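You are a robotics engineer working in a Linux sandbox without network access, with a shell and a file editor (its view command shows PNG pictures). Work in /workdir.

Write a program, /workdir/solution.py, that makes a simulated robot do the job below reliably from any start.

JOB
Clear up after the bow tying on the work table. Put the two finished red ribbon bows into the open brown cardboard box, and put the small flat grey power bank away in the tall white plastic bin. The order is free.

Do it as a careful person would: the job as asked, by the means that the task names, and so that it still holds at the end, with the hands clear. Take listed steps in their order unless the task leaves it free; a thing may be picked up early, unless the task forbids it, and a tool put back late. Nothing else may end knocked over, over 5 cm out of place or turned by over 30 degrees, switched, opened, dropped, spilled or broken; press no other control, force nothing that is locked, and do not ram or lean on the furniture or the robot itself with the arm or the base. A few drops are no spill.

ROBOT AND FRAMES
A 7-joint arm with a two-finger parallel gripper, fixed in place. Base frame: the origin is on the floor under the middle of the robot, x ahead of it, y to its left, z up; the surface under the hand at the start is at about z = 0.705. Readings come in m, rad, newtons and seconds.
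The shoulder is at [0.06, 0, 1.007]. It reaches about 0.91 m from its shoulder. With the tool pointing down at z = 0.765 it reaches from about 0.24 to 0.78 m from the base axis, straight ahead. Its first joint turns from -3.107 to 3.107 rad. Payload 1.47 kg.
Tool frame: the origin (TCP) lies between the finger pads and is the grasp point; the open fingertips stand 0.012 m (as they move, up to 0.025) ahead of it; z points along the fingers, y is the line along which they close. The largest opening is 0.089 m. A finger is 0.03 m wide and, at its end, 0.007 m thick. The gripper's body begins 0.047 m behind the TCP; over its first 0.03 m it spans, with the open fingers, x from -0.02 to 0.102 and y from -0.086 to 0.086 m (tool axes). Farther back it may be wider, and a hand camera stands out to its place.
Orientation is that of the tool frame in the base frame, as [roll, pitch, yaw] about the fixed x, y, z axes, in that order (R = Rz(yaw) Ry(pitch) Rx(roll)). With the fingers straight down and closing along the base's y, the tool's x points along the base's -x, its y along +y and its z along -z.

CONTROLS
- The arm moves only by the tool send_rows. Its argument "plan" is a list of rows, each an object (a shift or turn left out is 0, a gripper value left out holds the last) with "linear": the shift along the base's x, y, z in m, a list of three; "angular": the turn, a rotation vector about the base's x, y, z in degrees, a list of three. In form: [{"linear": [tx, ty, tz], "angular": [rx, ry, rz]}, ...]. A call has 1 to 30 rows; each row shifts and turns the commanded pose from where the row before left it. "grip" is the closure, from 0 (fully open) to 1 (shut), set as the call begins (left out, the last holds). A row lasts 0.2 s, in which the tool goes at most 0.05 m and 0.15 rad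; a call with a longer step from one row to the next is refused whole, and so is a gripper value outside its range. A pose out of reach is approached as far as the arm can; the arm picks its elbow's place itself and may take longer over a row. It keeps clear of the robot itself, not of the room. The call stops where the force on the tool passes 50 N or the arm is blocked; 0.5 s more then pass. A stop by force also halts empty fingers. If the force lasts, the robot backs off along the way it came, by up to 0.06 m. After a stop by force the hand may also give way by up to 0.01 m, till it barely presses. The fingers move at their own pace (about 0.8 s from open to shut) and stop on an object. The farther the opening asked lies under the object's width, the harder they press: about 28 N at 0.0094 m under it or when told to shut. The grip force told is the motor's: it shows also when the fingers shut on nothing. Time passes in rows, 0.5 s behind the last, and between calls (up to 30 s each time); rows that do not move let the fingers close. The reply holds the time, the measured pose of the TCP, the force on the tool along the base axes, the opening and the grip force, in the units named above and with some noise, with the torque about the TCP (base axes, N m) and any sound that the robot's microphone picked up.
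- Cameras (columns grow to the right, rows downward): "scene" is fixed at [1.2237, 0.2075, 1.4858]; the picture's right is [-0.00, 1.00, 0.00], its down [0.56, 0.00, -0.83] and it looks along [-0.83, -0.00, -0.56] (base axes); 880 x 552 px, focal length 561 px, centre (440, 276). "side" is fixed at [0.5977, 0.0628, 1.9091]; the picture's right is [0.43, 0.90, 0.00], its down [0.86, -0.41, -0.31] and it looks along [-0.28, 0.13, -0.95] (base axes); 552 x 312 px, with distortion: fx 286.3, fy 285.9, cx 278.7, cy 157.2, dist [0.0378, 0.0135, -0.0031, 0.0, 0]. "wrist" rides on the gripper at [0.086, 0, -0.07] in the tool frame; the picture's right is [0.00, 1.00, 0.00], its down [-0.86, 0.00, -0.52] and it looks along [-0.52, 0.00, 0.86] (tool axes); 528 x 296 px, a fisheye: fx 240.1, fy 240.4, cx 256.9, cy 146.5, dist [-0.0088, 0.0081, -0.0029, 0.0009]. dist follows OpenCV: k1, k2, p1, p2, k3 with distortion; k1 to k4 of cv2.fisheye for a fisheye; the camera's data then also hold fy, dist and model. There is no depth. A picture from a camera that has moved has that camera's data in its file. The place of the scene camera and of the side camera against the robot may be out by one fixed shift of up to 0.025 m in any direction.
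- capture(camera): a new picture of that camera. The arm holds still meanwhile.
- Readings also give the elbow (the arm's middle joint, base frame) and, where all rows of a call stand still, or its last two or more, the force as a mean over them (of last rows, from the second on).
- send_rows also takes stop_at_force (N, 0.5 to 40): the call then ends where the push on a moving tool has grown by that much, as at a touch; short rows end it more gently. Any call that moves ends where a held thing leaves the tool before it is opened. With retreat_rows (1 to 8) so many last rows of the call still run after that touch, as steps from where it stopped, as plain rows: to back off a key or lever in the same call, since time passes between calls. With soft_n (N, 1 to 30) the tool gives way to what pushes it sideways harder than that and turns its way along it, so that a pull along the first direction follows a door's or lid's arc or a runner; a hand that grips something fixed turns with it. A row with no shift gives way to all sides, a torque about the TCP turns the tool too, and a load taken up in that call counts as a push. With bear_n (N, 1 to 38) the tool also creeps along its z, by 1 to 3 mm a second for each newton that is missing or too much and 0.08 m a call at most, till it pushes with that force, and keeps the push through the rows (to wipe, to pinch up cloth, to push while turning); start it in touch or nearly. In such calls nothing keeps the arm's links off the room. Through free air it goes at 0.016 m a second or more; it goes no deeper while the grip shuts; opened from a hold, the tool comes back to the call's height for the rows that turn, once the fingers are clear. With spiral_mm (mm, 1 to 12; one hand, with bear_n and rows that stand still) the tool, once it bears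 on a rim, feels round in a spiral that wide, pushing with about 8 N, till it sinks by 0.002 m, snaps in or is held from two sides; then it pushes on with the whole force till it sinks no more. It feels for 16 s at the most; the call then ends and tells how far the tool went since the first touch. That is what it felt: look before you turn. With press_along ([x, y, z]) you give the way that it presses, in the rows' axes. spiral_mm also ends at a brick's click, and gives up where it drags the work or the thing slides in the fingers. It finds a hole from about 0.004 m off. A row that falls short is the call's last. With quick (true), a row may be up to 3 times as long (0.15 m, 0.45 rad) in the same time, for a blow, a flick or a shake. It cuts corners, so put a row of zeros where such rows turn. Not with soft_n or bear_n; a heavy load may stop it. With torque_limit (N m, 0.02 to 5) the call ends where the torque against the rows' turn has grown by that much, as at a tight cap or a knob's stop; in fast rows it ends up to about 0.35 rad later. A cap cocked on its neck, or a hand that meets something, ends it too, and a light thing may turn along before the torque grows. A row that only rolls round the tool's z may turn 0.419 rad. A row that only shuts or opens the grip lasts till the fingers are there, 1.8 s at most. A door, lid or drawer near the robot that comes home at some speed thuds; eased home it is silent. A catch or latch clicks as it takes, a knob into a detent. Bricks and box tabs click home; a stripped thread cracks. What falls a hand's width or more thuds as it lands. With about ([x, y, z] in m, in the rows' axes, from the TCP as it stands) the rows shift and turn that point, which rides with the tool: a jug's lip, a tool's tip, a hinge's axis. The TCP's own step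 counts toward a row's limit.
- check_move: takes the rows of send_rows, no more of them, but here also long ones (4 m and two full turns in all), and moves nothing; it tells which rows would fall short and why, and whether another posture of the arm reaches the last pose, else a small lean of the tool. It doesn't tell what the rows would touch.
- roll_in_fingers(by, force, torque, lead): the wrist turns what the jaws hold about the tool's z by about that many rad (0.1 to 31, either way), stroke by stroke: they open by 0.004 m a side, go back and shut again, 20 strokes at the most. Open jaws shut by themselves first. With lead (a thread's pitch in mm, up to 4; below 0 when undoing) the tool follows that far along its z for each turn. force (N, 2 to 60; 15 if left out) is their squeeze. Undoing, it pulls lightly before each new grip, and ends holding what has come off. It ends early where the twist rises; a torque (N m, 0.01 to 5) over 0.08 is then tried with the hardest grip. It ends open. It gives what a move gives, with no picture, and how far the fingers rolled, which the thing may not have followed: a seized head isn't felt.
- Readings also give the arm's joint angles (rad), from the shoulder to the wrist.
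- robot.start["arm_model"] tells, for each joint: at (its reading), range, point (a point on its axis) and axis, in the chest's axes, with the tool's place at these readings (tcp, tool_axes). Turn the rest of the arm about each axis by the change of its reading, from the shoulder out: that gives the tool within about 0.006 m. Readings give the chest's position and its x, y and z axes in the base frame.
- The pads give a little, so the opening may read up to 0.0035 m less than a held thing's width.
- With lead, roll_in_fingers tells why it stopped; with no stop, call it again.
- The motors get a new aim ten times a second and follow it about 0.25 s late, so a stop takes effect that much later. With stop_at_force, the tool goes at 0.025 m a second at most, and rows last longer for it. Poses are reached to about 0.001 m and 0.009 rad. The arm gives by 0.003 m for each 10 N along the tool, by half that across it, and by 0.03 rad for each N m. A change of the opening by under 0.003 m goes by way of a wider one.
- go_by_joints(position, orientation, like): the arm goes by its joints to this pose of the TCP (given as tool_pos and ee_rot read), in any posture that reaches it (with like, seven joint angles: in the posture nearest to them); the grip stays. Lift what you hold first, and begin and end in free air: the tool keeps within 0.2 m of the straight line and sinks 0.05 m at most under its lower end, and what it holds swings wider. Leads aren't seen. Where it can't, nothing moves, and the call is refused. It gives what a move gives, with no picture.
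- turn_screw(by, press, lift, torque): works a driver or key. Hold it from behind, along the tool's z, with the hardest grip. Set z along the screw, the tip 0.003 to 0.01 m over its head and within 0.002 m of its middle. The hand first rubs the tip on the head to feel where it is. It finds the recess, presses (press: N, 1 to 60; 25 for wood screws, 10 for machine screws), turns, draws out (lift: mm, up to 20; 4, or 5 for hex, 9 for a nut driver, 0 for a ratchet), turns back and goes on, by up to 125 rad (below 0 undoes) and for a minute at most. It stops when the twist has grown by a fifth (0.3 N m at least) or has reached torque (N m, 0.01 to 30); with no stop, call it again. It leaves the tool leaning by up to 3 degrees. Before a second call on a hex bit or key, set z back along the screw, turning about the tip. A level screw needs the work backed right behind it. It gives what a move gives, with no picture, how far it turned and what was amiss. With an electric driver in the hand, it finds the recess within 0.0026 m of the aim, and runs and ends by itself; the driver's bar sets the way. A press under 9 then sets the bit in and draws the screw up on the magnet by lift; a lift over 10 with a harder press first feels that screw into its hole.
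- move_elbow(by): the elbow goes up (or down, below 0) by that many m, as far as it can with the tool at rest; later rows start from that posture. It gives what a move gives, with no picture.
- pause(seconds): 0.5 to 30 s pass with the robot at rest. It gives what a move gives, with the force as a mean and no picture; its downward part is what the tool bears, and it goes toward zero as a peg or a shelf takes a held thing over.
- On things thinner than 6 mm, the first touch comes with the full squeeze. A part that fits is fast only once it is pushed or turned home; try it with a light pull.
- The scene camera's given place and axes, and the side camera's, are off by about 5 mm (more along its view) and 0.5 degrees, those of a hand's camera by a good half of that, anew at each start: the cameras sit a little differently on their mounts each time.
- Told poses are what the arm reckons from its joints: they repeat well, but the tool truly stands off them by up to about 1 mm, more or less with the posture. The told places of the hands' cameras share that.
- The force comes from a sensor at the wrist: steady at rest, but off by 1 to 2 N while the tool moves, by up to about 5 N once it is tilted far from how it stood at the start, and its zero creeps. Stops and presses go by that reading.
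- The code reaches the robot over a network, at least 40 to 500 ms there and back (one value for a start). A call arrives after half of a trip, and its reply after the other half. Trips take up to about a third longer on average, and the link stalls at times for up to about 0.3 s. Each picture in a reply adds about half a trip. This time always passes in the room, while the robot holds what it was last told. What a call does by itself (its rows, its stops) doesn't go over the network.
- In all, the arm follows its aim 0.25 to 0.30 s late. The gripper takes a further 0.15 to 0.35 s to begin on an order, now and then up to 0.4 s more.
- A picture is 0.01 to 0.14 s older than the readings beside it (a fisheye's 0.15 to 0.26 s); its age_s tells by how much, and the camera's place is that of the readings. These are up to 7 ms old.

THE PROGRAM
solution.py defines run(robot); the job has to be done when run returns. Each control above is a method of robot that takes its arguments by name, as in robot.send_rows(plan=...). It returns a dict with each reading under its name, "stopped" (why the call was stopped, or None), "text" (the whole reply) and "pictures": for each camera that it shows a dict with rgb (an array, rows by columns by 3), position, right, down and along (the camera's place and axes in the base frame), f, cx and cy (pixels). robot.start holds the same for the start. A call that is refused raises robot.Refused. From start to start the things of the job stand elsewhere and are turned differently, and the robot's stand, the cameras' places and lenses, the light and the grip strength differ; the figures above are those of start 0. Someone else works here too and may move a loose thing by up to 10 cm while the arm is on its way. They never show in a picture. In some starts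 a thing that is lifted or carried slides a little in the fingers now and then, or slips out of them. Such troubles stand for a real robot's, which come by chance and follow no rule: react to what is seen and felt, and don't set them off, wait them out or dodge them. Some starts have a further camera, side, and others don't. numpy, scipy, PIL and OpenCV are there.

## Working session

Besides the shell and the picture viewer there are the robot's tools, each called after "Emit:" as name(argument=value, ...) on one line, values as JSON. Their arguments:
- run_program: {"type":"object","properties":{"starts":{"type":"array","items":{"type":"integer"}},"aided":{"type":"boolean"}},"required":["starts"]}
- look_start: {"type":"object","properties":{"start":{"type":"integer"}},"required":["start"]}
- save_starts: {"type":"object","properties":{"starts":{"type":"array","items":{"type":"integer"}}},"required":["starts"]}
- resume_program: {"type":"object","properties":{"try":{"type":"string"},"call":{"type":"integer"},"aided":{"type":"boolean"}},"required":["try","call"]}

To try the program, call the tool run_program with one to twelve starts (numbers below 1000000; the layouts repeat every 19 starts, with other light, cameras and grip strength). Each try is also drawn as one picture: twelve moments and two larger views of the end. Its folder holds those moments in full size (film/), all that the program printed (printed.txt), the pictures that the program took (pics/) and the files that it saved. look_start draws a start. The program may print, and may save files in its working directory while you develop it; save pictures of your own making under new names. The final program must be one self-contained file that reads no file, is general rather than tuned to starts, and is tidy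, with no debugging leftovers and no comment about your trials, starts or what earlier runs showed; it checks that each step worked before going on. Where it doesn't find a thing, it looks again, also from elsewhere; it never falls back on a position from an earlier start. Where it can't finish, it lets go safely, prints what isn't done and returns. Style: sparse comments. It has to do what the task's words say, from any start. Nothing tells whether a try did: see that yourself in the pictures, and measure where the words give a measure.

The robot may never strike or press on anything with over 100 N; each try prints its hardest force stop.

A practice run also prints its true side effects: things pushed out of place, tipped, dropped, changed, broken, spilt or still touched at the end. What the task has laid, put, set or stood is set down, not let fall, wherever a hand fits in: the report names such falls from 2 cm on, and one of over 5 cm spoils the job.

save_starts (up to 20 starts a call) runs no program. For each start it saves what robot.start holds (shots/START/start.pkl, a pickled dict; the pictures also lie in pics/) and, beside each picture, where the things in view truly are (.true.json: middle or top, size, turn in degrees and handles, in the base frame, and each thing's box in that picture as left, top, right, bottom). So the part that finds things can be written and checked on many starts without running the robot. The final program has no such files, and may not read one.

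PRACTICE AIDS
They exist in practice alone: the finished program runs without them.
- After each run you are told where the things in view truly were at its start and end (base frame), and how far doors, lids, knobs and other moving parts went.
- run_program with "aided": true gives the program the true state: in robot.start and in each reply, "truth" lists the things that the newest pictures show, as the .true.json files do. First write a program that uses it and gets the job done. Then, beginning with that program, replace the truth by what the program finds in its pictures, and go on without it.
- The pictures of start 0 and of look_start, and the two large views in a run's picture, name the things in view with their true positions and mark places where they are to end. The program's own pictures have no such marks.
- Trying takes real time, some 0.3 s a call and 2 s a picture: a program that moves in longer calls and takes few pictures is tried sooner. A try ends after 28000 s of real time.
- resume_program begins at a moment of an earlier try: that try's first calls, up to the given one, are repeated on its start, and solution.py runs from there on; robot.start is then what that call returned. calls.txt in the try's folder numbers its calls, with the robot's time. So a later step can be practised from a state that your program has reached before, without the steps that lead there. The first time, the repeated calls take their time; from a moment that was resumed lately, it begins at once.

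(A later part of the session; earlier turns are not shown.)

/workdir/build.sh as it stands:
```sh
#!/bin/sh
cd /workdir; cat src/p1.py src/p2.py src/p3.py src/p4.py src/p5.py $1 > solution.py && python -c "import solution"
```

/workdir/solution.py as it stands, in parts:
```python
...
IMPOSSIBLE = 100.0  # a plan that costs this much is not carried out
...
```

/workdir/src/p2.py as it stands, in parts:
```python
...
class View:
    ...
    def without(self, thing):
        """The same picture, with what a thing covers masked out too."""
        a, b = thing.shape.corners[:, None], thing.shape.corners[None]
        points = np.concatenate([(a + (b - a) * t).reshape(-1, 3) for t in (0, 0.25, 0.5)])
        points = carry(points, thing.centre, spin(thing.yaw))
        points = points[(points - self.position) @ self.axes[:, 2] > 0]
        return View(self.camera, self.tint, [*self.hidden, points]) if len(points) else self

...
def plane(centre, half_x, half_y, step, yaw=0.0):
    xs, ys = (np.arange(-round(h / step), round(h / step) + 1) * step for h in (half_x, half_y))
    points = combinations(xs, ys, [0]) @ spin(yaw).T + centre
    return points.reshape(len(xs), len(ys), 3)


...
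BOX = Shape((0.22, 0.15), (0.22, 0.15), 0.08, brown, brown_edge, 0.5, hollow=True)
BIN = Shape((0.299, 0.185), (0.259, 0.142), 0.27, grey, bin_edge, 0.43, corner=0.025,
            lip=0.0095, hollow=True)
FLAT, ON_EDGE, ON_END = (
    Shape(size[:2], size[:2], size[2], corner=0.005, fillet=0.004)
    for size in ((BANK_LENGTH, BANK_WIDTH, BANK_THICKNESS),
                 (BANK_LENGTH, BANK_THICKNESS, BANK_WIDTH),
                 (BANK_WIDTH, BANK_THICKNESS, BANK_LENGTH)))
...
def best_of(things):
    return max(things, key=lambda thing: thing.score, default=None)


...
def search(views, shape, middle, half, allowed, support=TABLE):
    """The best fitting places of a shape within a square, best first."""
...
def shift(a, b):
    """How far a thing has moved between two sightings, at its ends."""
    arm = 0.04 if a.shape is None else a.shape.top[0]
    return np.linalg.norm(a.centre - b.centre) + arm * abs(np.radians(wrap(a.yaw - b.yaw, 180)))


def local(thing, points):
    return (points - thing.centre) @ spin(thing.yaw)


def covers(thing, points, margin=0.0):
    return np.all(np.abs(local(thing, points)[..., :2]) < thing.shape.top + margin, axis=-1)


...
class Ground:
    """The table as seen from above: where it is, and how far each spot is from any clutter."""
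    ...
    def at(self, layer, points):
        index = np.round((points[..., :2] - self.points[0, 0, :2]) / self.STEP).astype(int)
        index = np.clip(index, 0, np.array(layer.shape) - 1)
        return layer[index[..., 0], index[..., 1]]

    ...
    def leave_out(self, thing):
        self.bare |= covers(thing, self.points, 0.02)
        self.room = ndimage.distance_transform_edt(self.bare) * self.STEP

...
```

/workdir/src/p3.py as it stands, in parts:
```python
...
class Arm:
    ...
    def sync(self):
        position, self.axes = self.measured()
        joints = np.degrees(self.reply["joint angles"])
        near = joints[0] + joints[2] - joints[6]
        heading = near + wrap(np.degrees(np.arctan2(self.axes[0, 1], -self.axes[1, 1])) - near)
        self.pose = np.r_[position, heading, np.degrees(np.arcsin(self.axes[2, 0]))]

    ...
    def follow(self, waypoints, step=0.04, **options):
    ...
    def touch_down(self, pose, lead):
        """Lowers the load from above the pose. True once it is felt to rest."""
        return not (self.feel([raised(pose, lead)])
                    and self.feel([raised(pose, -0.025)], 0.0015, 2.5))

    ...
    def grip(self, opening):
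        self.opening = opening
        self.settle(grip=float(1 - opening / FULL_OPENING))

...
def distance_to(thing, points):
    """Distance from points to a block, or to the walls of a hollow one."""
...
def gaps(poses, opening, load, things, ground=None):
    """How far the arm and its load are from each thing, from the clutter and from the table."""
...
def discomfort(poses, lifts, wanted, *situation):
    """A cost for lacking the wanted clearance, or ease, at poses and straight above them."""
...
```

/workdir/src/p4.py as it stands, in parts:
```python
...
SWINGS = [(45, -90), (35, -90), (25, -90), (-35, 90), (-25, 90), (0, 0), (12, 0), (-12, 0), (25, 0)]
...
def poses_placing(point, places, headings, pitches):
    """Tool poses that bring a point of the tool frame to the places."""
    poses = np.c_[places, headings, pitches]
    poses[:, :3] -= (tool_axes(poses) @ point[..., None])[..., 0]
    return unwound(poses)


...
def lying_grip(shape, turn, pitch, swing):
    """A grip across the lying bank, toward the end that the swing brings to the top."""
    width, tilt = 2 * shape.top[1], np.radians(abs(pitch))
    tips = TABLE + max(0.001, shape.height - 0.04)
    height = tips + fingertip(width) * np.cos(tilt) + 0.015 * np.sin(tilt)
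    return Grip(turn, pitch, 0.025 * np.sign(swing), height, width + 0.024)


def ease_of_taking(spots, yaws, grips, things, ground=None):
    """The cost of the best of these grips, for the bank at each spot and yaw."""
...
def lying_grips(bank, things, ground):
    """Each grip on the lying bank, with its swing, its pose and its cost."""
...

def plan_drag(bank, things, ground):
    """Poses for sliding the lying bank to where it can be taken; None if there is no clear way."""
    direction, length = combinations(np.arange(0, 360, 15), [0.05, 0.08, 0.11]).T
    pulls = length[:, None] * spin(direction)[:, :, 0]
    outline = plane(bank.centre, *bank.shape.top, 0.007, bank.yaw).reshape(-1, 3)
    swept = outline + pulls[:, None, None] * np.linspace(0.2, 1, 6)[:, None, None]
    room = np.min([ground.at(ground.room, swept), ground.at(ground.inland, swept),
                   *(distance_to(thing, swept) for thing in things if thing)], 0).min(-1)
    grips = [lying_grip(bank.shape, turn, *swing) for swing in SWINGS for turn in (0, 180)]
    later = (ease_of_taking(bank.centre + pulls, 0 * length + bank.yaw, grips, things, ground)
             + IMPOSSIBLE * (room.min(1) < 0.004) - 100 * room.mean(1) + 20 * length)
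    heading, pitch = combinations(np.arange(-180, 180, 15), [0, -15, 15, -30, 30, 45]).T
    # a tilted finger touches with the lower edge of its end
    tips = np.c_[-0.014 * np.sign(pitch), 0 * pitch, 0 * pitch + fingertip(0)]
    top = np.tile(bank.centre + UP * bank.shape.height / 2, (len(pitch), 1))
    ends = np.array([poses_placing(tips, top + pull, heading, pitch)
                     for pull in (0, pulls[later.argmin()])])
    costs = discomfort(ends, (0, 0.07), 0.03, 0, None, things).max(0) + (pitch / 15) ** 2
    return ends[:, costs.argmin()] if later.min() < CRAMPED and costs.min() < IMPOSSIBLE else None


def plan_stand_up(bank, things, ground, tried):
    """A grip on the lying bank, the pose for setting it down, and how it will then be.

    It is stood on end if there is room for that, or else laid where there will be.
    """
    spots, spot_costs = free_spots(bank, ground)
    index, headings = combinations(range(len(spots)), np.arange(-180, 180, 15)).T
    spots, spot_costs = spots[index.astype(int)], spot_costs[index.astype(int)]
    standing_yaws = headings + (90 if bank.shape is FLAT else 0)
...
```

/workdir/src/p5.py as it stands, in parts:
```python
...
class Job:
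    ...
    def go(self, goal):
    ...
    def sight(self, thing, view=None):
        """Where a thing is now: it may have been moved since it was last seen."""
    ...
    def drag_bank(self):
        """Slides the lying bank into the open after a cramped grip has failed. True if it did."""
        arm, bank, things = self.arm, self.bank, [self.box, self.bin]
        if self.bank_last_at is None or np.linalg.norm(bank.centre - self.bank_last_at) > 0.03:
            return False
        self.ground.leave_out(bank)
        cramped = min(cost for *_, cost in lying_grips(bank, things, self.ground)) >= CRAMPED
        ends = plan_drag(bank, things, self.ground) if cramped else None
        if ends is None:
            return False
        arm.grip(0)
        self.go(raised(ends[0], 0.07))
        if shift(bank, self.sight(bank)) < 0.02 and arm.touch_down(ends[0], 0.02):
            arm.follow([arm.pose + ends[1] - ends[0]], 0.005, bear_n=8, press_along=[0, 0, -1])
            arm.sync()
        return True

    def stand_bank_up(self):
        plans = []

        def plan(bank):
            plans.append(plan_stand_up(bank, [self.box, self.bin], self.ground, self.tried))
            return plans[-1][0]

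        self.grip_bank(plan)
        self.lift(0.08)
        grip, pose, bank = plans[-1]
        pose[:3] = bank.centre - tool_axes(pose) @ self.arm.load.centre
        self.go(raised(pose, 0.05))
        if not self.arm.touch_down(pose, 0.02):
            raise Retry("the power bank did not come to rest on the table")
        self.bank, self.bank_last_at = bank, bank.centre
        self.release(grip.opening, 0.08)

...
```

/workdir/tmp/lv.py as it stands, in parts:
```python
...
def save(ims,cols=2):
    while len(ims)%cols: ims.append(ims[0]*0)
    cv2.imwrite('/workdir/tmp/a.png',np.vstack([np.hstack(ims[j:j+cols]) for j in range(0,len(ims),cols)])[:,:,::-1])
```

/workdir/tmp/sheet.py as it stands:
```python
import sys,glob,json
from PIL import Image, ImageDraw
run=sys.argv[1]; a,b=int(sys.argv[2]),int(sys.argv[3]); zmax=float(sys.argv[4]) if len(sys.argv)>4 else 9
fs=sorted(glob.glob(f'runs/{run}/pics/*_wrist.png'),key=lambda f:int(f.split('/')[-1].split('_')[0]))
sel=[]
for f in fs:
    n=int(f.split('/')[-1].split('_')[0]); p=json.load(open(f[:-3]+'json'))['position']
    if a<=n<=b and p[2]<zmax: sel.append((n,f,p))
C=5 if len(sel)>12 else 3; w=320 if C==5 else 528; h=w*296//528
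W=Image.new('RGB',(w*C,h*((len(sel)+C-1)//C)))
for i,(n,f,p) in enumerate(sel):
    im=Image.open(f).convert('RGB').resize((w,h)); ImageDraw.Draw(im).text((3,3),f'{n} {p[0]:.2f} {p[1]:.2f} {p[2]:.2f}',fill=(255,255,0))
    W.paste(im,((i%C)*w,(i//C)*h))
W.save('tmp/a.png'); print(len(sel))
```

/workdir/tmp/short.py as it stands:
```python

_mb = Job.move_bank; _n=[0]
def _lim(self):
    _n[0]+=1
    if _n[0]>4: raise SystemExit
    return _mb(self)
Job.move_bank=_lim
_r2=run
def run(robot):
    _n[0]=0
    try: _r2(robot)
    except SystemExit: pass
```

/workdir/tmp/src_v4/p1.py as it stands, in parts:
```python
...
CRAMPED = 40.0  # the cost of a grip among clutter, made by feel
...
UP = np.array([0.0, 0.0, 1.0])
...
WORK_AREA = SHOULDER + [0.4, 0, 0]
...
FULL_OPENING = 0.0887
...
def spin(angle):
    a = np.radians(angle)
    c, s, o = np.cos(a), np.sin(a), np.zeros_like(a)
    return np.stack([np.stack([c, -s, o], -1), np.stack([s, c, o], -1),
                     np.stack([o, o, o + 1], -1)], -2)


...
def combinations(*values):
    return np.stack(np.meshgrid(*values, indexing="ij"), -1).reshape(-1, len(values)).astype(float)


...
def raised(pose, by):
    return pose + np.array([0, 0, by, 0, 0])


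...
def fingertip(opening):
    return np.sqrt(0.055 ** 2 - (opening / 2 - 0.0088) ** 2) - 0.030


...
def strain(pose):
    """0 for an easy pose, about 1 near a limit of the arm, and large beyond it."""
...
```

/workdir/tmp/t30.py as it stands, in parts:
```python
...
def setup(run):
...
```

Emit:
run_program(starts=[230,236,237,238,239,240,241,242,243,244,245,246])

```text
start 230: the program ran to its end; ended at 222 s after 99 calls; force stops 0; side effects: none; picture: runs/043_start230/film.png
truly, at the start (base frame, m): ribbon bow middle [0.636, 0.137, 0.713], turned 96.0 degrees; small packing box middle [0.363, -0.078, 0.745], turned -158.0 degrees; ribbon bow middle [0.649, 0.23, 0.713], turned -94.0 degrees; grey power bank middle [0.35, 0.27, 0.715], turned 90.0 degrees; white plastic bin middle [0.356, 0.617, 0.84], turned -60.0 degrees
truly, at the end (base frame, m): ribbon bow middle [0.376, -0.13, 0.713], turned 113.0 degrees; small packing box middle [0.363, -0.078, 0.745], turned -158.0 degrees; ribbon bow middle [0.355, -0.024, 0.713], turned -67.0 degrees; grey power bank middle [0.381, 0.576, 0.765], turned -9.0 degrees; white plastic bin middle [0.356, 0.617, 0.84], turned -60.0 degrees
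truly, parts that move: kitchen scale tare button slides from 0 (shut) to 2 (open) mm: -0 at the start, -0 to -0 on the way, -0 at the end; tally counter count key slides from 0 (shut) to 5 (open) mm: -0 at the start, -0 to -0 on the way, -0 at the end; tally counter clear key slides from 0 (shut) to 5 (open) mm: -0 at the start, -0 to -0 on the way, -0 at the end
Done.

start 236: the program ran to its end; ended at 215 s after 102 calls; force stops 0; side effects: none; picture: runs/043_start236/film.png
truly, at the start (base frame, m): small packing box middle [0.347, -0.018, 0.745], turned 49.0 degrees; grey power bank middle [0.35, 0.27, 0.715], turned 90.0 degrees; white plastic bin middle [0.323, 0.548, 0.84], turned 92.0 degrees
truly, at the end (base frame, m): small packing box middle [0.347, -0.018, 0.745], turned 49.0 degrees; grey power bank middle [0.322, 0.585, 0.765], turned -153.0 degrees; white plastic bin middle [0.323, 0.548, 0.84], turned 92.0 degrees
truly, parts that move: kitchen scale tare button slides from 0 (shut) to 2 (open) mm: -0 at the start, -0 to -0 on the way, -0 at the end; tally counter count key slides from 0 (shut) to 5 (open) mm: -0 at the start, -0 to -0 on the way, -0 at the end; tally counter clear key slides from 0 (shut) to 5 (open) mm: -0 at the start, -0 to -0 on the way, -0 at the end
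Done.

start 237: the program ran to its end; ended at 246 s after 104 calls; force stops 0; side effects: none; picture: runs/043_start237/film.png
truly, at the start (base frame, m): ribbon bow middle [0.636, 0.087, 0.713], turned 96.0 degrees; small packing box middle [0.328, -0.173, 0.745], turned 9.0 degrees; ribbon bow middle [0.649, 0.18, 0.713], turned -94.0 degrees; grey power bank middle [0.35, 0.22, 0.715], turned 90.0 degrees; white plastic bin middle [0.375, 0.484, 0.84], turned -70.0 degrees
truly, at the end (base frame, m): ribbon bow middle [0.329, -0.229, 0.713], turned 98.0 degrees; small packing box middle [0.328, -0.173, 0.745], turned 9.0 degrees; ribbon bow middle [0.334, -0.123, 0.713], turned -80.0 degrees; grey power bank middle [0.391, 0.445, 0.765], turned 56.0 degrees; white plastic bin middle [0.375, 0.484, 0.84], turned -70.0 degrees
truly, parts that move: kitchen scale tare button slides from 0 (shut) to 2 (open) mm: -0 at the start, -0 to -0 on the way, -0 at the end; tally counter count key slides from 0 (shut) to 5 (open) mm: -0 at the start, -0 to -0 on the way, -0 at the end; tally counter clear key slides from 0 (shut) to 5 (open) mm: -0 at the start, -0 to -0 on the way, -0 at the end
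Done.

start 238: the program ran to its end; ended at 579 s after 225 calls; force stops 0; side effects: none; picture: runs/043_start238/film.png
truly, at the start (base frame, m): ribbon bow middle [0.586, 0.087, 0.713], turned 96.0 degrees; small packing box middle [0.404, -0.168, 0.745], turned 155.0 degrees; ribbon bow middle [0.6, 0.18, 0.713], turned -94.0 degrees; grey power bank middle [0.3, 0.22, 0.715], turned 90.0 degrees; white plastic bin middle [0.316, 0.656, 0.84], turned 67.0 degrees
truly, at the end (base frame, m): ribbon bow middle [0.376, -0.212, 0.713], turned 68.0 degrees; small packing box middle [0.404, -0.168, 0.745], turned 155.0 degrees; ribbon bow middle [0.432, -0.125, 0.714], turned -112.0 degrees; grey power bank middle [0.331, 0.688, 0.765], turned 175.0 degrees; white plastic bin middle [0.316, 0.656, 0.84], turned 67.0 degrees
truly, parts that move: kitchen scale tare button slides from 0 (shut) to 2 (open) mm: -0 at the start, -0 to -0 on the way, -0 at the end; tally counter count key slides from 0 (shut) to 5 (open) mm: -0 at the start, -0 to -0 on the way, -0 at the end; tally counter clear key slides from 0 (shut) to 5 (open) mm: -0 at the start, -0 to -0 on the way, -0 at the end
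Looking again: it slipped out of the fingers
Looking again: a thing is not as it was
Looking again: it slipped out of the fingers
Looking again: it slipped out of the fingers
Done.

start 239: the program ran to its end; ended at 209 s after 99 calls; force stops 0; side effects: none; picture: runs/043_start239/film.png
truly, at the start (base frame, m): ribbon bow middle [0.636, 0.187, 0.713], turned 96.0 degrees; small packing box middle [0.335, 0.059, 0.745], turned -24.0 degrees; ribbon bow middle [0.649, 0.28, 0.713], turned -94.0 degrees; grey power bank middle [0.35, 0.32, 0.715], turned 90.0 degrees; white plastic bin middle [0.355, 0.564, 0.84], turned 62.0 degrees
truly, at the end (base frame, m): ribbon bow middle [0.306, 0.015, 0.713], turned 69.0 degrees; small packing box middle [0.335, 0.059, 0.745], turned -24.0 degrees; ribbon bow middle [0.362, 0.098, 0.714], turned -110.0 degrees; grey power bank middle [0.374, 0.6, 0.765], turned -44.0 degrees; white plastic bin middle [0.355, 0.564, 0.84], turned 62.0 degrees
truly, parts that move: kitchen scale tare button slides from 0 (shut) to 2 (open) mm: -0 at the start, -0 to -0 on the way, -0 at the end; tally counter count key slides from 0 (shut) to 5 (open) mm: -0 at the start, -0 to -0 on the way, -0 at the end; tally counter clear key slides from 0 (shut) to 5 (open) mm: -0 at the start, -0 to -0 on the way, -0 at the end
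Done.

start 240: the program ran to its end; ended at 233 s after 100 calls; force stops 0; side effects: none; picture: runs/043_start240/film.png
truly, at the start (base frame, m): small packing box middle [0.365, 0.005, 0.745], turned 142.0 degrees; ribbon bow middle [0.649, 0.23, 0.713], turned -94.0 degrees; grey power bank middle [0.35, 0.27, 0.715], turned 90.0 degrees; white plastic bin middle [0.343, 0.73, 0.84], turned 68.0 degrees
truly, at the end (base frame, m): small packing box middle [0.365, 0.005, 0.745], turned 142.0 degrees; ribbon bow middle [0.404, 0.04, 0.714], turned -124.0 degrees; grey power bank middle [0.359, 0.762, 0.765], turned 108.0 degrees; white plastic bin middle [0.343, 0.73, 0.84], turned 68.0 degrees
truly, parts that move: kitchen scale tare button slides from 0 (shut) to 2 (open) mm: -0 at the start, -0 to -0 on the way, -0 at the end; tally counter count key slides from 0 (shut) to 5 (open) mm: -0 at the start, -0 to -0 on the way, -0 at the end; tally counter clear key slides from 0 (shut) to 5 (open) mm: -0 at the start, -0 to -0 on the way, -0 at the end
Done.

start 241: the program ran to its end; ended at 306 s after 130 calls; force stops 0; side effects: none; picture: runs/043_start241/film.png
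truly, at the start (base frame, m): ribbon bow middle [0.636, 0.137, 0.713], turned 96.0 degrees; small packing box middle [0.388, -0.072, 0.745], turned 176.0 degrees; ribbon bow middle [0.649, 0.23, 0.713], turned -94.0 degrees; grey power bank middle [0.35, 0.27, 0.715], turned 90.0 degrees; white plastic bin middle [0.409, 0.583, 0.84], turned 88.0 degrees
truly, at the end (base frame, m): ribbon bow middle [0.378, -0.122, 0.714], turned 88.0 degrees; small packing box middle [0.388, -0.072, 0.745], turned 176.0 degrees; ribbon bow middle [0.402, -0.019, 0.713], turned -94.0 degrees; grey power bank middle [0.412, 0.619, 0.765], turned 14.0 degrees; white plastic bin middle [0.409, 0.583, 0.84], turned 88.0 degrees
truly, parts that move: kitchen scale tare button slides from 0 (shut) to 2 (open) mm: -0 at the start, -0 to -0 on the way, -0 at the end; tally counter count key slides from 0 (shut) to 5 (open) mm: -0 at the start, -0 to -0 on the way, -0 at the end; tally counter clear key slides from 0 (shut) to 5 (open) mm: -0 at the start, -0 to -0 on the way, -0 at the end
Looking again: it slipped out of the fingers
Done.

start 242: the program ran to its end; ended at 238 s after 113 calls; force stops 0; side effects: none; picture: runs/043_start242/film.png
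truly, at the start (base frame, m): ribbon bow middle [0.586, 0.187, 0.713], turned 96.0 degrees; small packing box middle [0.306, 0.074, 0.745], turned -139.0 degrees; ribbon bow middle [0.6, 0.28, 0.713], turned -94.0 degrees; grey power bank middle [0.3, 0.32, 0.715], turned 90.0 degrees; white plastic bin middle [0.284, 0.598, 0.84], turned 76.0 degrees
truly, at the end (base frame, m): ribbon bow middle [0.337, 0.028, 0.714], turned 129.0 degrees; small packing box middle [0.306, 0.074, 0.745], turned -139.0 degrees; ribbon bow middle [0.281, 0.12, 0.713], turned -51.0 degrees; grey power bank middle [0.296, 0.643, 0.765], turned -54.0 degrees; white plastic bin middle [0.284, 0.598, 0.84], turned 76.0 degrees
truly, parts that move: kitchen scale tare button slides from 0 (shut) to 2 (open) mm: -0 at the start, -0 to -0 on the way, -0 at the end; tally counter count key slides from 0 (shut) to 5 (open) mm: -0 at the start, -0 to -0 on the way, -0 at the end; tally counter clear key slides from 0 (shut) to 5 (open) mm: -0 at the start, -0 to -0 on the way, -0 at the end
Done.

start 243: the program ran to its end; ended at 292 s after 135 calls; force stops 0; side effects: none; picture: runs/043_start243/film.png
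truly, at the start (base frame, m): small packing box middle [0.378, 0.02, 0.745], turned -139.0 degrees; ribbon bow middle [0.649, 0.23, 0.713], turned -94.0 degrees; grey power bank middle [0.35, 0.27, 0.715], turned 90.0 degrees; white plastic bin middle [0.353, 0.656, 0.84], turned -105.0 degrees
truly, at the end (base frame, m): small packing box middle [0.378, 0.02, 0.745], turned -139.0 degrees; grey power bank middle [0.337, 0.596, 0.765], turned -142.0 degrees; white plastic bin middle [0.353, 0.656, 0.84], turned -105.0 degrees
truly, parts that move: tally counter count key slides from 0 (shut) to 5 (open) mm: -0 at the start, -0 to -0 on the way, -0 at the end; tally counter clear key slides from 0 (shut) to 5 (open) mm: -0 at the start, -0 to -0 on the way, -0 at the end; kitchen scale tare button slides from 0 (shut) to 2 (open) mm: -0 at the start, -0 to -0 on the way, -0 at the end
Looking again: it slipped out of the fingers
Done.

start 244: the program ran to its end; ended at 749 s after 317 calls; force stops 0; side effects: none; picture: runs/043_start244/film.png
truly, at the start (base frame, m): ribbon bow middle [0.636, 0.137, 0.713], turned 96.0 degrees; small packing box middle [0.405, -0.147, 0.745], turned 175.0 degrees; ribbon bow middle [0.649, 0.23, 0.713], turned -94.0 degrees; grey power bank middle [0.35, 0.27, 0.715], turned 90.0 degrees; white plastic bin middle [0.342, 0.574, 0.84], turned 69.0 degrees
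truly, at the end (base frame, m): ribbon bow middle [0.389, -0.198, 0.713], turned 86.0 degrees; small packing box middle [0.405, -0.147, 0.745], turned 175.0 degrees; ribbon bow middle [0.419, -0.098, 0.714], turned -95.0 degrees; grey power bank middle [0.41, 0.462, 0.715], turned -115.0 degrees; white plastic bin middle [0.341, 0.575, 0.84], turned 69.0 degrees
truly, parts that move: kitchen scale tare button slides from 0 (shut) to 2 (open) mm: -0 at the start, -0 to -0 on the way, -0 at the end; tally counter count key slides from 0 (shut) to 5 (open) mm: -0 at the start, -0 to -0 on the way, -0 at the end; tally counter clear key slides from 0 (shut) to 5 (open) mm: -0 at the start, -0 to -0 on the way, -0 at the end
Looking again: it slipped out of the fingers
Looking again: there is no room to take the power bank
Looking again: there is no room to take the power bank
Looking again: there is no room to take the power bank
Looking again: there is no room to take the power bank
Looking again: there is no room to take the power bank
Looking again: there is no room to take the power bank
Looking again: there is no room to take the power bank
Looking again: there is no room to take the power bank
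Looking again: there is no room to take the power bank
Looking again: there is no room to take the power bank
Looking again: there is no room to take the power bank
Looking again: there is no room to take the power bank
Looking again: there is no room to take the power bank
Looking again: there is no room to take the power bank
Looking again: there is no room to take the power bank
Looking again: there is no room to take the power bank
Looking again: there is no room to take the power bank
Looking again: there is no room to take the power bank
Looking again: there is no room to take the power bank
Not done: the power bank is not in the bin

start 245: the program ran to its end; ended at 229 s after 113 calls; force stops 0; side effects: none; picture: runs/043_start245/film.png
truly, at the start (base frame, m): ribbon bow middle [0.636, 0.087, 0.713], turned 96.0 degrees; small packing box middle [0.366, 0.006, 0.745], turned 145.0 degrees; ribbon bow middle [0.65, 0.18, 0.713], turned -94.0 degrees; grey power bank middle [0.35, 0.22, 0.715], turned 90.0 degrees; white plastic bin middle [0.327, 0.555, 0.84], turned 83.0 degrees
truly, at the end (base frame, m): ribbon bow middle [0.383, 0.046, 0.713], turned 59.0 degrees; small packing box middle [0.366, 0.006, 0.745], turned 145.0 degrees; ribbon bow middle [0.342, -0.043, 0.714], turned -122.0 degrees; grey power bank middle [0.332, 0.597, 0.765], turned -79.0 degrees; white plastic bin middle [0.327, 0.555, 0.84], turned 83.0 degrees
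truly, parts that move: kitchen scale tare button slides from 0 (shut) to 2 (open) mm: -0 at the start, -0 to -0 on the way, -0 at the end; tally counter count key slides from 0 (shut) to 5 (open) mm: -0 at the start, -0 to -0 on the way, -0 at the end; tally counter clear key slides from 0 (shut) to 5 (open) mm: -0 at the start, -0 to -0 on the way, -0 at the end
Done.

start 246: the program ran to its end; ended at 227 s after 101 calls; force stops 0; side effects: none; picture: runs/043_start246/film.png
truly, at the start (base frame, m): ribbon bow middle [0.636, 0.087, 0.713], turned 96.0 degrees; small packing box middle [0.434, -0.112, 0.745], turned -64.0 degrees; ribbon bow middle [0.65, 0.18, 0.713], turned -94.0 degrees; grey power bank middle [0.35, 0.22, 0.715], turned 90.0 degrees; white plastic bin middle [0.409, 0.62, 0.84], turned 91.0 degrees
truly, at the end (base frame, m): ribbon bow middle [0.473, -0.081, 0.713], turned 27.0 degrees; small packing box middle [0.434, -0.112, 0.745], turned -64.0 degrees; ribbon bow middle [0.391, -0.149, 0.713], turned -152.0 degrees; grey power bank middle [0.41, 0.657, 0.765], turned 19.0 degrees; white plastic bin middle [0.409, 0.62, 0.84], turned 91.0 degrees
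truly, parts that move: tally counter count key slides from 0 (shut) to 5 (open) mm: -0 at the start, -0 to -0 on the way, -0 at the end; kitchen scale tare button slides from 0 (shut) to 2 (open) mm: -0 at the start, -0 to -0 on the way, -0 at the end; tally counter clear key slides from 0 (shut) to 5 (open) mm: -0 at the start, -0 to -0 on the way, -0 at the end
Done.
```

```bash
cd /workdir && python tmp/sheet.py 043_start244 96 135 1.4; sed -n '70,100p' runs/043_start244/calls.txt | awk '{printf "%s:%s%s ",$1,$2,substr($4,1,1)}' | fold -w 200; cat tmp/t23.py
```

```text
13
70:154.5s 71:156.7s 72:162.8s 73:163.8s 74:164.0c 75:166.0s 76:169.5s 77:169.8c 78:171.8s 79:172.0c 80:174.8s 81:175.0c 82:179.6s 83:181.7s 84:185.4s 85:185.6c 86:189.6s 87:189.9c 88:199.8s 89:200.0c 
90:202.5s 91:202.8c 92:204.5s 93:208.3s 94:208.5c 95:210.1s 96:214.6s 97:214.8c 98:218.8s 99:219.0c 100:229.2s exec(open("tmp/t5.py").read().split("\nif __name__")[0])
import copy,collections
from multiprocessing import Pool
def one(i):
    V,g0,box,bin_,bank0,floor=setup(i); rng=np.random.default_rng(i); out=[]; n=0
    while n<int(sys.argv[3]):
        sh=(FLAT,ON_EDGE)[n%2]
        b=Thing(sh,np.r_[bin_.centre[:2]+rng.uniform(-.3,.3,2),TABLE+sh.height/2],rng.uniform(0,180),1)
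        pts=plane(b.centre,*sh.top,.004,b.yaw); db=distance_to(bin_,pts).min()
        g=copy.copy(g0); g.bare=g0.bare|covers(bin_,g0.points,.03); g.room=ndimage.distance_transform_edt(g.bare)*g.STEP
        room=min(g.at(g.room,pts).min(),distance_to(box,pts).min(),db)
        if room<.002 or db>.06 or g0.at(g0.inland,pts).min()==0 or covers(box,b.centre) or covers(bin_,b.centre,-.02): continue
        n+=1; g=copy.copy(g0); g.bare=g0.bare.copy(); g.leave_out(b)
        try: gr=plan_stand_up(b,[box,bin_],g,[])[0]; r='grip'
        except Retry as e: r='drag' if plan_drag(b,[box,bin_],g) is not None else 'none'
        out.append(('FLAT' if sh is FLAT else 'EDGE',r,i,*np.round(local(bin_,b.centre)[:2],3).tolist(),round(wrap(b.yaw-bin_.yaw,180)),round(db,3),round(float(polar(b.centre)[1]),2)))
    return out
if __name__=='__main__':
    with Pool(2) as P: O=sum(P.map(one,range(int(sys.argv[1]),int(sys.argv[2]))),[])
    print(sorted(collections.Counter(o[:2] for o in O).items()))
    for o in O:
        if o[1]=='none': print(*o)
```

View /workdir/tmp/a.png

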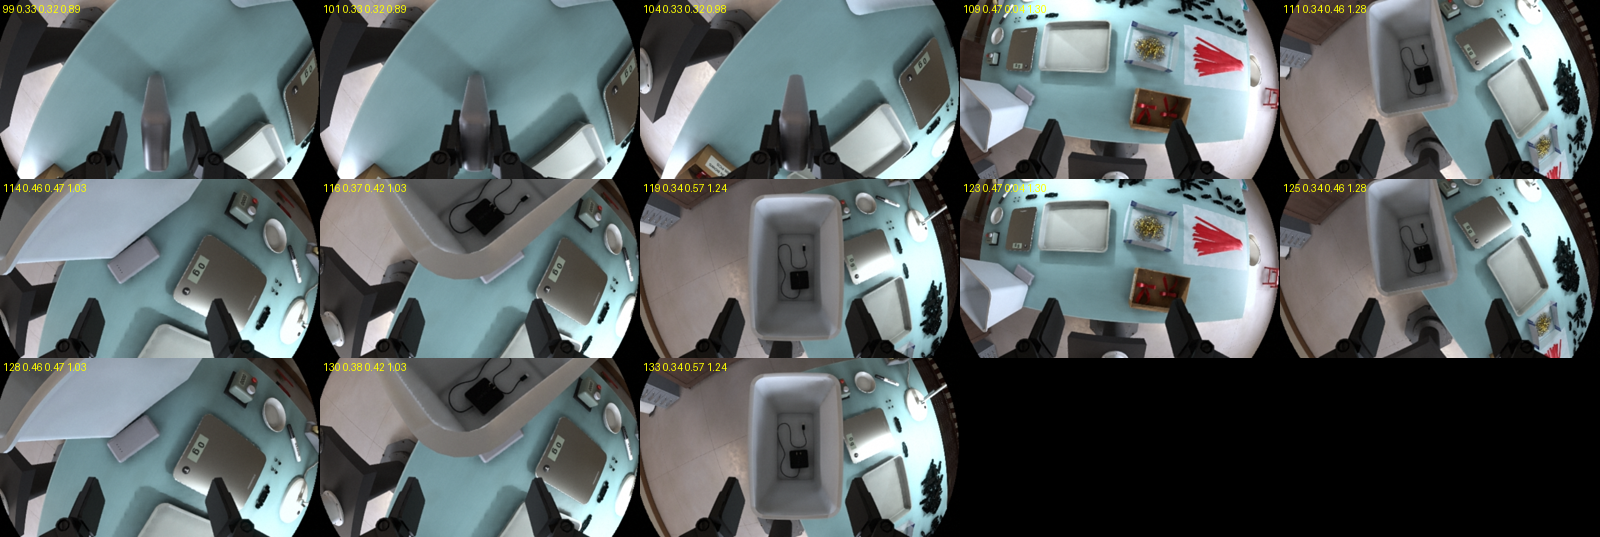

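```bash
cd /workdir && cat > tmp/t34.py <<'E'
import sys
sys.path.insert(0,'/workdir'); sys.path.insert(0,'/workdir/tmp')
from t30 import *
fs,S,view=setup('runs/043_start244'); idx={int(f.split('/')[-1].split('_')[0]):k for k,f in enumerate(fs)}
views=[view(idx[n],FULL_OPENING) for n in (123,125)]; ground=Ground(views)
bin_=best_of(search(views,BIN,WORK_AREA,.95,ground.on_table)); box=best_of(search(views,BOX,WORK_AREA,.95,ground.on_table))
cv=[view(idx[n],FULL_OPENING).without(bin_) for n in (128,130)]
bank=best_of(search(cv,FLAT,np.array([.41,.462,.715]),.09,ground.on_table)); things=[box,bin_]
print(bin_[1:],bank[1:]); ground.leave_out(bank)
if __name__=='__main__':
    print(min(c for *_,c in lying_grips(bank,things,ground)))
    direction, length = combinations(np.arange(0, 360, 15), [0.05, 0.08, 0.11]).T
    pulls = length[:, None] * spin(direction)[:, :, 0]
    outline = plane(bank.centre, *bank.shape.top, 0.007, bank.yaw).reshape(-1, 3)
    swept = outline + pulls[:, None, None] * np.linspace(0.2, 1, 6)[:, None, None]
    R=np.array([ground.at(ground.room, swept), ground.at(ground.inland, swept),*(distance_to(thing, swept) for thing in things if thing)]).min(-1).min(-1)
    grips = [lying_grip(bank.shape, turn, *swing) for swing in SWINGS for turn in (0, 180)]
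    ease=ease_of_taking(bank.centre + pulls, 0 * length + bank.yaw, grips, things, ground)
    for k in range(len(pulls)):
        if 210<direction[k]<360 and length[k]>.06: print(direction[k],length[k],R[:,k].round(3),ease[k].round())
    heading, pitch = combinations(np.arange(-180, 180, 15), [0, -15, 15, -30, 30, 45,-45]).T
    tips = np.c_[-0.014 * np.sign(pitch), 0 * pitch, 0 * pitch + fingertip(0)]
    top = np.tile(bank.centre + UP * bank.shape.height / 2, (len(pitch), 1))
    P=poses_placing(tips, top, heading, pitch); c=discomfort(P, (0, 0.07), 0.03, 0, None, things)
    for k in np.argsort(c)[:6]: print(P[k].round(3),c[k].round(1),gaps(P[k],0,None,things).round(3),gaps(raised(P[k],.07),0,None,things).round(3),strain(P[k]).round(1))
    im=np.dstack([ground.bare*120+ground.table*60]*3).astype(np.uint8); im[covers(bank,ground.points)]=(255,0,0); im[covers(bin_,ground.points)]//=2
    Image.fromarray(im).resize((1000,552)).save('tmp/a.png')
E
python tmp/t34.py
```

```text
(array([0.3412, 0.576 , 0.84  ]), np.float64(68.29503618214898), 0.7024067767164606) (array([0.4091, 0.4611, 0.715 ]), np.float64(64.60412513944411), 0.8763882918992969)
156.74952602620849
225.0 0.08 [ 0.     0.056  0.368 -0.005] 16.0
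225.0 0.11 [ 0.     0.036  0.347 -0.005] 11.0
240.0 0.08 [ 0.013  0.072  0.356 -0.005] 9.0
240.0 0.11 [ 0.014  0.06   0.33  -0.005] 4.0
255.0 0.08 [ 0.022  0.092  0.35  -0.002] 4.0
255.0 0.11 [ 0.023  0.085  0.321 -0.001] 2.0
270.0 0.08 [0.025 0.109 0.349 0.002] 2.0
270.0 0.11 [0.029 0.11  0.319 0.004] 1.0
285.0 0.08 [0.029 0.113 0.354 0.005] 2.0
285.0 0.11 [0.034 0.118 0.326 0.009] 1.0
300.0 0.08 [0.03  0.117 0.364 0.008] 1.0
300.0 0.11 [0.032 0.121 0.339 0.013] 3.0
315.0 0.08 [0.011 0.12  0.378 0.01 ] 4.0
315.0 0.11 [0.011 0.125 0.359 0.016] 7.0
330.0 0.08 [0.    0.122 0.395 0.011] 7.0
330.0 0.11 [0.    0.127 0.383 0.017] 111.0
345.0 0.08 [0.    0.122 0.415 0.011] 9.0
345.0 0.11 [0.    0.129 0.41  0.017] 8.0
[  0.411   0.454   0.752 -75.    -45.   ] 106.3 [0.306 0.007 0.027] [0.328 0.003 0.097] 0.0
[  0.413   0.455   0.752 -60.    -45.   ] 107.2 [0.305 0.005 0.027] [0.332 0.002 0.097] 0.0
[  0.416   0.459   0.752 -15.    -45.   ] 107.7 [0.372 0.004 0.027] [0.401 0.001 0.097] 0.0
[  0.416   0.459   0.752 165.     45.   ] 107.7 [0.372 0.004 0.061] [0.401 0.001 0.131] 0.1
[  0.414   0.456   0.752 135.     45.   ] 107.7 [0.319 0.004 0.061] [0.347 0.001 0.131] 0.0
[  0.414   0.456   0.752 -45.    -45.   ] 107.7 [0.319 0.004 0.027] [0.347 0.001 0.097] 0.0
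```

View /workdir/tmp/a.png

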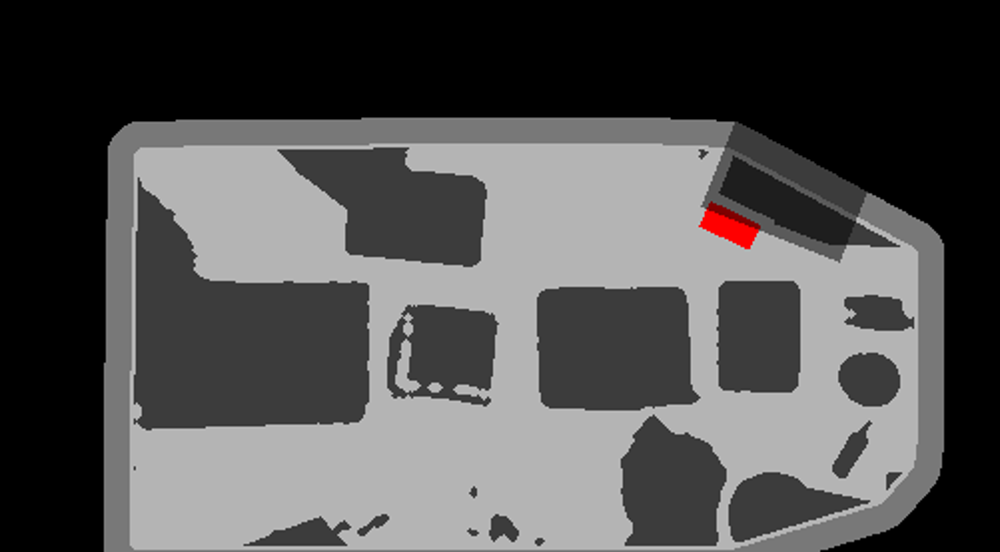

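```bash
cd /workdir && python - <<'E'
p='src/p4.py'; s=open(p).read()
a=s[s.index("    heading, pitch = combinations(np.arange(-180, 180, 15), [0, -15, 15, -30, 30, 45]).T"):s.index("    return ends[:, costs.argmin()] if later.min()")]
b='''    options = combinations([-1, 0, 1], [-1, 0, 1], range(-180, 180, 15), range(-45, 46, 15))
    off_centre, (heading, pitch) = options[:, :2], options[:, 2:].T
    spots = np.c_[off_centre * np.maximum(bank.shape.top - [0.02, 0.014], 0),
                  0 * pitch + bank.shape.height / 2] @ spin(bank.yaw).T + bank.centre
    # a tilted finger touches with the lower edge of its end
    tips = np.c_[-0.014 * np.sign(pitch), 0 * pitch, 0 * pitch + fingertip(0)]
    ends = np.array([poses_placing(tips, spots + pull, heading, pitch)
                     for pull in (0, pulls[later.argmin()])])
    costs = discomfort(ends, (0, 0.07), 0.03, 0, None, things).max(0)
    costs += (pitch / 20) ** 2 + np.abs(off_centre).sum(1)
'''
open(p,'w').write(s.replace(a,b))
E
./build.sh; python - <<'E'
import sys; sys.path.insert(0,'/workdir/tmp')
from t34 import *
e=plan_drag(bank,things,ground); print(e.round(3),gaps(e[0],0,None,things).round(3),local(bank,e[0][:3]).round(3))
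E
time python tmp/t23.py 38 57 8
```

```text
(array([0.3412, 0.576 , 0.84  ]), np.float64(68.29503618214898), 0.7024067767164606) (array([0.4091, 0.4611, 0.715 ]), np.float64(64.60412513944411), 0.8763882918992969)
[[  0.422   0.455   0.753 -60.    -30.   ]
 [  0.45    0.349   0.753 -60.    -30.   ]] [0.339 0.015 0.061] [-0.    -0.014  0.038]
[(('EDGE', 'drag'), 13), (('EDGE', 'grip'), 44), (('EDGE', 'none'), 19), (('FLAT', 'drag'), 4), (('FLAT', 'grip'), 57), (('FLAT', 'none'), 15)]
FLAT none 38 0.11 -0.135 -15 0.013 0.77
EDGE none 38 0.074 -0.169 -36 0.049 0.76
FLAT none 38 0.231 -0.125 7 0.054 0.87
EDGE none 38 0.017 -0.135 -31 0.018 0.69
FLAT none 39 -0.069 0.154 -9 0.037 0.89
FLAT none 41 0.034 -0.184 59 0.041 0.82
FLAT none 41 0.112 -0.155 -48 0.013 0.87
EDGE none 42 -0.096 0.15 15 0.054 0.81
EDGE none 42 0.017 0.132 -35 0.012 0.7
EDGE none 42 -0.203 0.128 -65 0.041 0.91
EDGE none 43 0.055 -0.109 -10 0.01 0.75
EDGE none 43 0.195 -0.143 -3 0.056 0.89
FLAT none 43 -0.086 -0.112 -3 0.002 0.64
FLAT none 45 0.191 -0.124 -33 0.024 0.81
EDGE none 45 0.106 -0.187 -69 0.05 0.77
FLAT none 45 0.145 -0.142 4 0.036 0.78
EDGE none 45 0.158 -0.127 58 0.044 0.78
EDGE none 45 0.147 -0.114 50 0.032 0.76
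FLAT none 46 0.237 -0.099 20 0.049 0.86
FLAT none 46 0.159 -0.168 -19 0.043 0.83
EDGE none 46 0.174 -0.106 50 0.048 0.81
EDGE none 46 0.217 -0.148 -31 0.059 0.87
EDGE none 49 0.2 -0.111 -36 0.024 0.84
EDGE none 49 0.184 -0.089 13 0.017 0.83
FLAT none 50 -0.023 -0.166 -41 0.027 0.78
FLAT none 52 0.114 -0.141 -12 0.021 0.78
EDGE none 53 -0.136 0.137 36 0.048 0.88
FLAT none 54 0.151 -0.105 47 0.011 0.81
EDGE none 55 0.009 -0.146 -18 0.039 0.68
FLAT none 55 0.091 -0.136 -7 0.02 0.75
EDGE none 55 0.2 -0.133 -28 0.038 0.85
FLAT none 55 0.079 -0.176 83 0.036 0.76
EDGE none 55 0.14 -0.14 -31 0.023 0.8
EDGE none 56 0.01 -0.14 30 0.023 0.8
real	1m11.252s
user	1m57.402s
sys	0m17.031s
```

```bash
cd /workdir && cat > tmp/t35.py <<'E'
exec(open("tmp/t23.py").read().split("\nif __name__")[0].replace("r='drag' if plan_drag(b,[box,bin_],g) is not None else 'none'","r='drag' if plan_drag(b,[box,bin_],g) is not None else why(b,[box,bin_],g)"))
def why(bank,things,ground):
    direction, length = combinations(np.arange(0, 360, 5), [0.05, 0.08, 0.11,.15,.2,.25]).T
    pulls = length[:, None] * spin(direction)[:, :, 0]
    outline = plane(bank.centre, *bank.shape.top, 0.007, bank.yaw).reshape(-1, 3)
    swept = outline + pulls[:, None, None] * np.linspace(0.2, 1, 10)[:, None, None]
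    room = np.min([ground.at(ground.room, swept), ground.at(ground.inland, swept),*(distance_to(thing, swept) for thing in things if thing)], 0).min(-1).min(1)
    grips = [lying_grip(bank.shape, turn, *swing) for swing in SWINGS for turn in (0, 180)]
    ease=ease_of_taking(bank.centre + pulls, 0 * length + bank.yaw, grips, things, ground)
    ok=room>=.004
    options = combinations([-1, 0, 1], [-1, 0, 1], range(-180, 180, 15), range(-45, 61, 15))
    off_centre, (heading, pitch) = options[:, :2], options[:, 2:].T
    spots = np.c_[off_centre * np.maximum(bank.shape.top - [0.02, 0.014], 0), 0 * pitch + bank.shape.height / 2] @ spin(bank.yaw).T + bank.centre
    tips = np.c_[-0.014 * np.sign(pitch), 0 * pitch, 0 * pitch + fingertip(0)]
    c=discomfort(poses_placing(tips, spots, heading, pitch), (0, 0.07), 0.03, 0, None, things)
    good=ok&(ease<CRAMPED)
    return 'none press%.0f(p%.0f) clear%.2f good%.2f'%(min(c.min(),999),pitch[c.argmin()],length[ok].max() if ok.any() else 0,length[good].min() if good.any() else 0)
if __name__=='__main__':
    with Pool(2) as P: O=sum(P.map(one,range(int(sys.argv[1]),int(sys.argv[2]))),[])
    print(sorted(collections.Counter((o[0],o[1][:4]) for o in O).items()))
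    for o in sorted(O,key=lambda o:o[-1]):
        if o[1][:4]=='none' and o[-1]<.82: print(*o)
E
time python tmp/t35.py 38 57 8
```

```text
[(('EDGE', 'drag'), 13), (('EDGE', 'grip'), 44), (('EDGE', 'none'), 19), (('FLAT', 'drag'), 4), (('FLAT', 'grip'), 57), (('FLAT', 'none'), 15)]
FLAT none press0(p60) clear0.25 good0.00 43 -0.086 -0.112 -3 0.002 0.64
EDGE none press0(p60) clear0.25 good0.11 55 0.009 -0.146 -18 0.039 0.68
EDGE none press0(p60) clear0.25 good0.15 38 0.017 -0.135 -31 0.018 0.69
EDGE none press0(p60) clear0.25 good0.15 42 0.017 0.132 -35 0.012 0.7
EDGE none press6(p60) clear0.25 good0.20 43 0.055 -0.109 -10 0.01 0.75
FLAT none press0(p60) clear0.25 good0.25 55 0.091 -0.136 -7 0.02 0.75
EDGE none press0(p-45) clear0.25 good0.20 38 0.074 -0.169 -36 0.049 0.76
EDGE none press4(p-30) clear0.11 good0.00 45 0.147 -0.114 50 0.032 0.76
FLAT none press0(p60) clear0.25 good0.00 55 0.079 -0.176 83 0.036 0.76
FLAT none press0(p60) clear0.25 good0.25 38 0.11 -0.135 -15 0.013 0.77
EDGE none press0(p60) clear0.20 good0.00 45 0.106 -0.187 -69 0.05 0.77
FLAT none press2(p60) clear0.11 good0.00 45 0.145 -0.142 4 0.036 0.78
EDGE none press108(p60) clear0.11 good0.00 45 0.158 -0.127 58 0.044 0.78
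FLAT none press0(p60) clear0.25 good0.11 50 -0.023 -0.166 -41 0.027 0.78
FLAT none press0(p60) clear0.25 good0.25 52 0.114 -0.141 -12 0.021 0.78
EDGE none press1(p60) clear0.25 good0.25 55 0.14 -0.14 -31 0.023 0.8
EDGE none press0(p60) clear0.00 good0.00 56 0.01 -0.14 30 0.023 0.8
EDGE none press0(p60) clear0.25 good0.20 42 -0.096 0.15 15 0.054 0.81
FLAT none press124(p60) clear0.05 good0.00 45 0.191 -0.124 -33 0.024 0.81
EDGE none press125(p60) clear0.15 good0.00 46 0.174 -0.106 50 0.048 0.81
FLAT none press0(p60) clear0.05 good0.00 54 0.151 -0.105 47 0.011 0.81
real	1m7.427s
user	2m7.420s
sys	0m1.331s
```

```bash
cd /workdir && python - <<'E'
p='src/p4.py'; s=open(p).read()
a=s[s.index("def plan_drag("):s.index("def plan_stand_up(")]
b='''def plan_pull(bank, things, ground):
    """A clear slide that brings the lying bank to where it can be taken, or None."""
    direction, length = combinations(range(0, 360, 10), [0.05, 0.08, 0.11, 0.15, 0.2, 0.25]).T
    pulls = length[:, None] * spin(direction)[:, :, 0]
    outline = plane(bank.centre, *bank.shape.top, 0.007, bank.yaw).reshape(-1, 3)
    swept = outline + pulls[:, None, None] * np.linspace(0, 1, 11)[:, None, None]
    room = np.min([ground.at(ground.room, swept), ground.at(ground.inland, swept),
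                   *(distance_to(thing, swept) for thing in things if thing)], -1)
    blocked = np.any(room < np.minimum(room[..., :1], 0.004), (0, 2))
    grips = [lying_grip(bank.shape, turn, *swing) for swing in SWINGS for turn in (0, 180)]
    costs = (ease_of_taking(bank.centre + pulls, 0 * length + bank.yaw, grips, things, ground)
             + IMPOSSIBLE * blocked - 100 * room.min(0).mean(1) + 40 * length)
    return pulls[costs.argmin()] if costs.min() < CRAMPED else None


def plan_drag(bank, things, ground):
    """The first and last pose for sliding the bank under the shut fingertips, or None."""
    pull = plan_pull(bank, things, ground)
    if pull is None:
        return None
    options = combinations([-1, 0, 1], [-1, 0, 1], range(-180, 180, 15), range(-45, 46, 15))
    off_centre, (heading, pitch) = options[:, :2], options[:, 2:].T
    spots = np.c_[off_centre * np.maximum(bank.shape.top - [0.02, 0.014], 0),
                  0 * pitch + bank.shape.height / 2] @ spin(bank.yaw).T + bank.centre
    # a tilted finger touches with the lower edge of its end
    tips = np.c_[-0.014 * np.sign(pitch), 0 * pitch, 0 * pitch + fingertip(0)]
    ways = np.array([poses_placing(tips, spots + t * pull, heading, pitch) for t in (0, 0.5, 1)])
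    costs = discomfort(ways, (0, 0.07), 0.03, 0, None, things).max(0)
    costs += IMPOSSIBLE * (np.ptp(ways[..., 3], axis=0) > 1)
    costs += (pitch / 20) ** 2 + np.abs(off_centre).sum(1)
    return ways[::2, costs.argmin()] if costs.min() < IMPOSSIBLE else None


'''
open(p,'w').write(s.replace(a,b))
E
./build.sh; awk 'length>100' solution.py; python - <<'E'
import sys,time; sys.path.insert(0,'/workdir/tmp')
from t34 import *
t=time.time(); e=plan_drag(bank,things,ground); print(time.time()-t,e.round(3),gaps(e[0],0,None,things).round(3),local(bank,e[0][:3]).round(3))
E
time python tmp/t35.py 38 57 8
```

```text
(array([0.3412, 0.576 , 0.84  ]), np.float64(68.29503618214898), 0.7024067767164606) (array([0.4091, 0.4611, 0.715 ]), np.float64(64.60412513944411), 0.8763882918992969)
0.38042783737182617 [[  0.422   0.455   0.753 -60.    -30.   ]
 [  0.449   0.38    0.753 -60.    -30.   ]] [0.339 0.015 0.061] [-0.    -0.014  0.038]
[(('EDGE', 'drag'), 18), (('EDGE', 'grip'), 44), (('EDGE', 'none'), 14), (('FLAT', 'drag'), 6), (('FLAT', 'grip'), 57), (('FLAT', 'none'), 13)]
FLAT none press0(p60) clear0.25 good0.00 43 -0.086 -0.112 -3 0.002 0.64
EDGE none press6(p60) clear0.25 good0.20 43 0.055 -0.109 -10 0.01 0.75
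EDGE none press4(p-30) clear0.11 good0.00 45 0.147 -0.114 50 0.032 0.76
FLAT none press0(p60) clear0.25 good0.00 55 0.079 -0.176 83 0.036 0.76
FLAT none press0(p60) clear0.25 good0.25 38 0.11 -0.135 -15 0.013 0.77
EDGE none press0(p60) clear0.20 good0.00 45 0.106 -0.187 -69 0.05 0.77
FLAT none press2(p60) clear0.11 good0.00 45 0.145 -0.142 4 0.036 0.78
EDGE none press108(p60) clear0.11 good0.00 45 0.158 -0.127 58 0.044 0.78
FLAT none press0(p60) clear0.25 good0.25 52 0.114 -0.141 -12 0.021 0.78
EDGE none press1(p60) clear0.25 good0.25 55 0.14 -0.14 -31 0.023 0.8
EDGE none press0(p60) clear0.00 good0.00 56 0.01 -0.14 30 0.023 0.8
FLAT none press124(p60) clear0.05 good0.00 45 0.191 -0.124 -33 0.024 0.81
EDGE none press125(p60) clear0.15 good0.00 46 0.174 -0.106 50 0.048 0.81
FLAT none press0(p60) clear0.05 good0.00 54 0.151 -0.105 47 0.011 0.81
real	1m9.989s
user	2m12.949s
sys	0m1.227s
```

```bash
cd /workdir && python - <<'E'
p='src/p4.py'; s=open(p).read()
a=s[s.index("    ways = np.array([poses_placing(tips, spots + t * pull"):s.index("def plan_stand_up(")]
b='''    steps = np.linspace(0, 1, 4)[:, None, None] * np.r_[pull, 0, 0]
    ways = poses_placing(tips, spots, heading, pitch) + steps
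    costs = discomfort(ways, (0, 0.07), 0.03, 0, None, things).max(0)
    costs += (pitch / 20) ** 2 + np.abs(off_centre).sum(1)
    return ways[:, costs.argmin()] if costs.min() < IMPOSSIBLE else None


'''
s=s.replace(a,b).replace('"""The first and last pose for sliding the bank under the shut fingertips, or None."""','"""Poses for sliding the lying bank into the open under the shut fingertips, or None."""')
open(p,'w').write(s)
p='src/p5.py'; s=open(p).read()
a=s[s.index("        ends = plan_drag("):s.index("    def stand_bank_up(")]
b='''        way = plan_drag(bank, things, self.ground) if cramped else None
        if way is None:
            return False
        arm.grip(0)
        self.go(raised(way[0], 0.07))
        if shift(bank, self.sight(bank)) < 0.02 and arm.touch_down(way[0], 0.02):
            arm.follow(arm.pose + way[1:] - way[0], 0.005, bear_n=8, press_along=[0, 0, -1])
            arm.sync()
        return True

'''
open(p,'w').write(s.replace(a,b))
E
cat tmp/debug.py tmp/short.py > tmp/dbg2.py; ./build.sh tmp/dbg2.py
```

```text
(no output)
```

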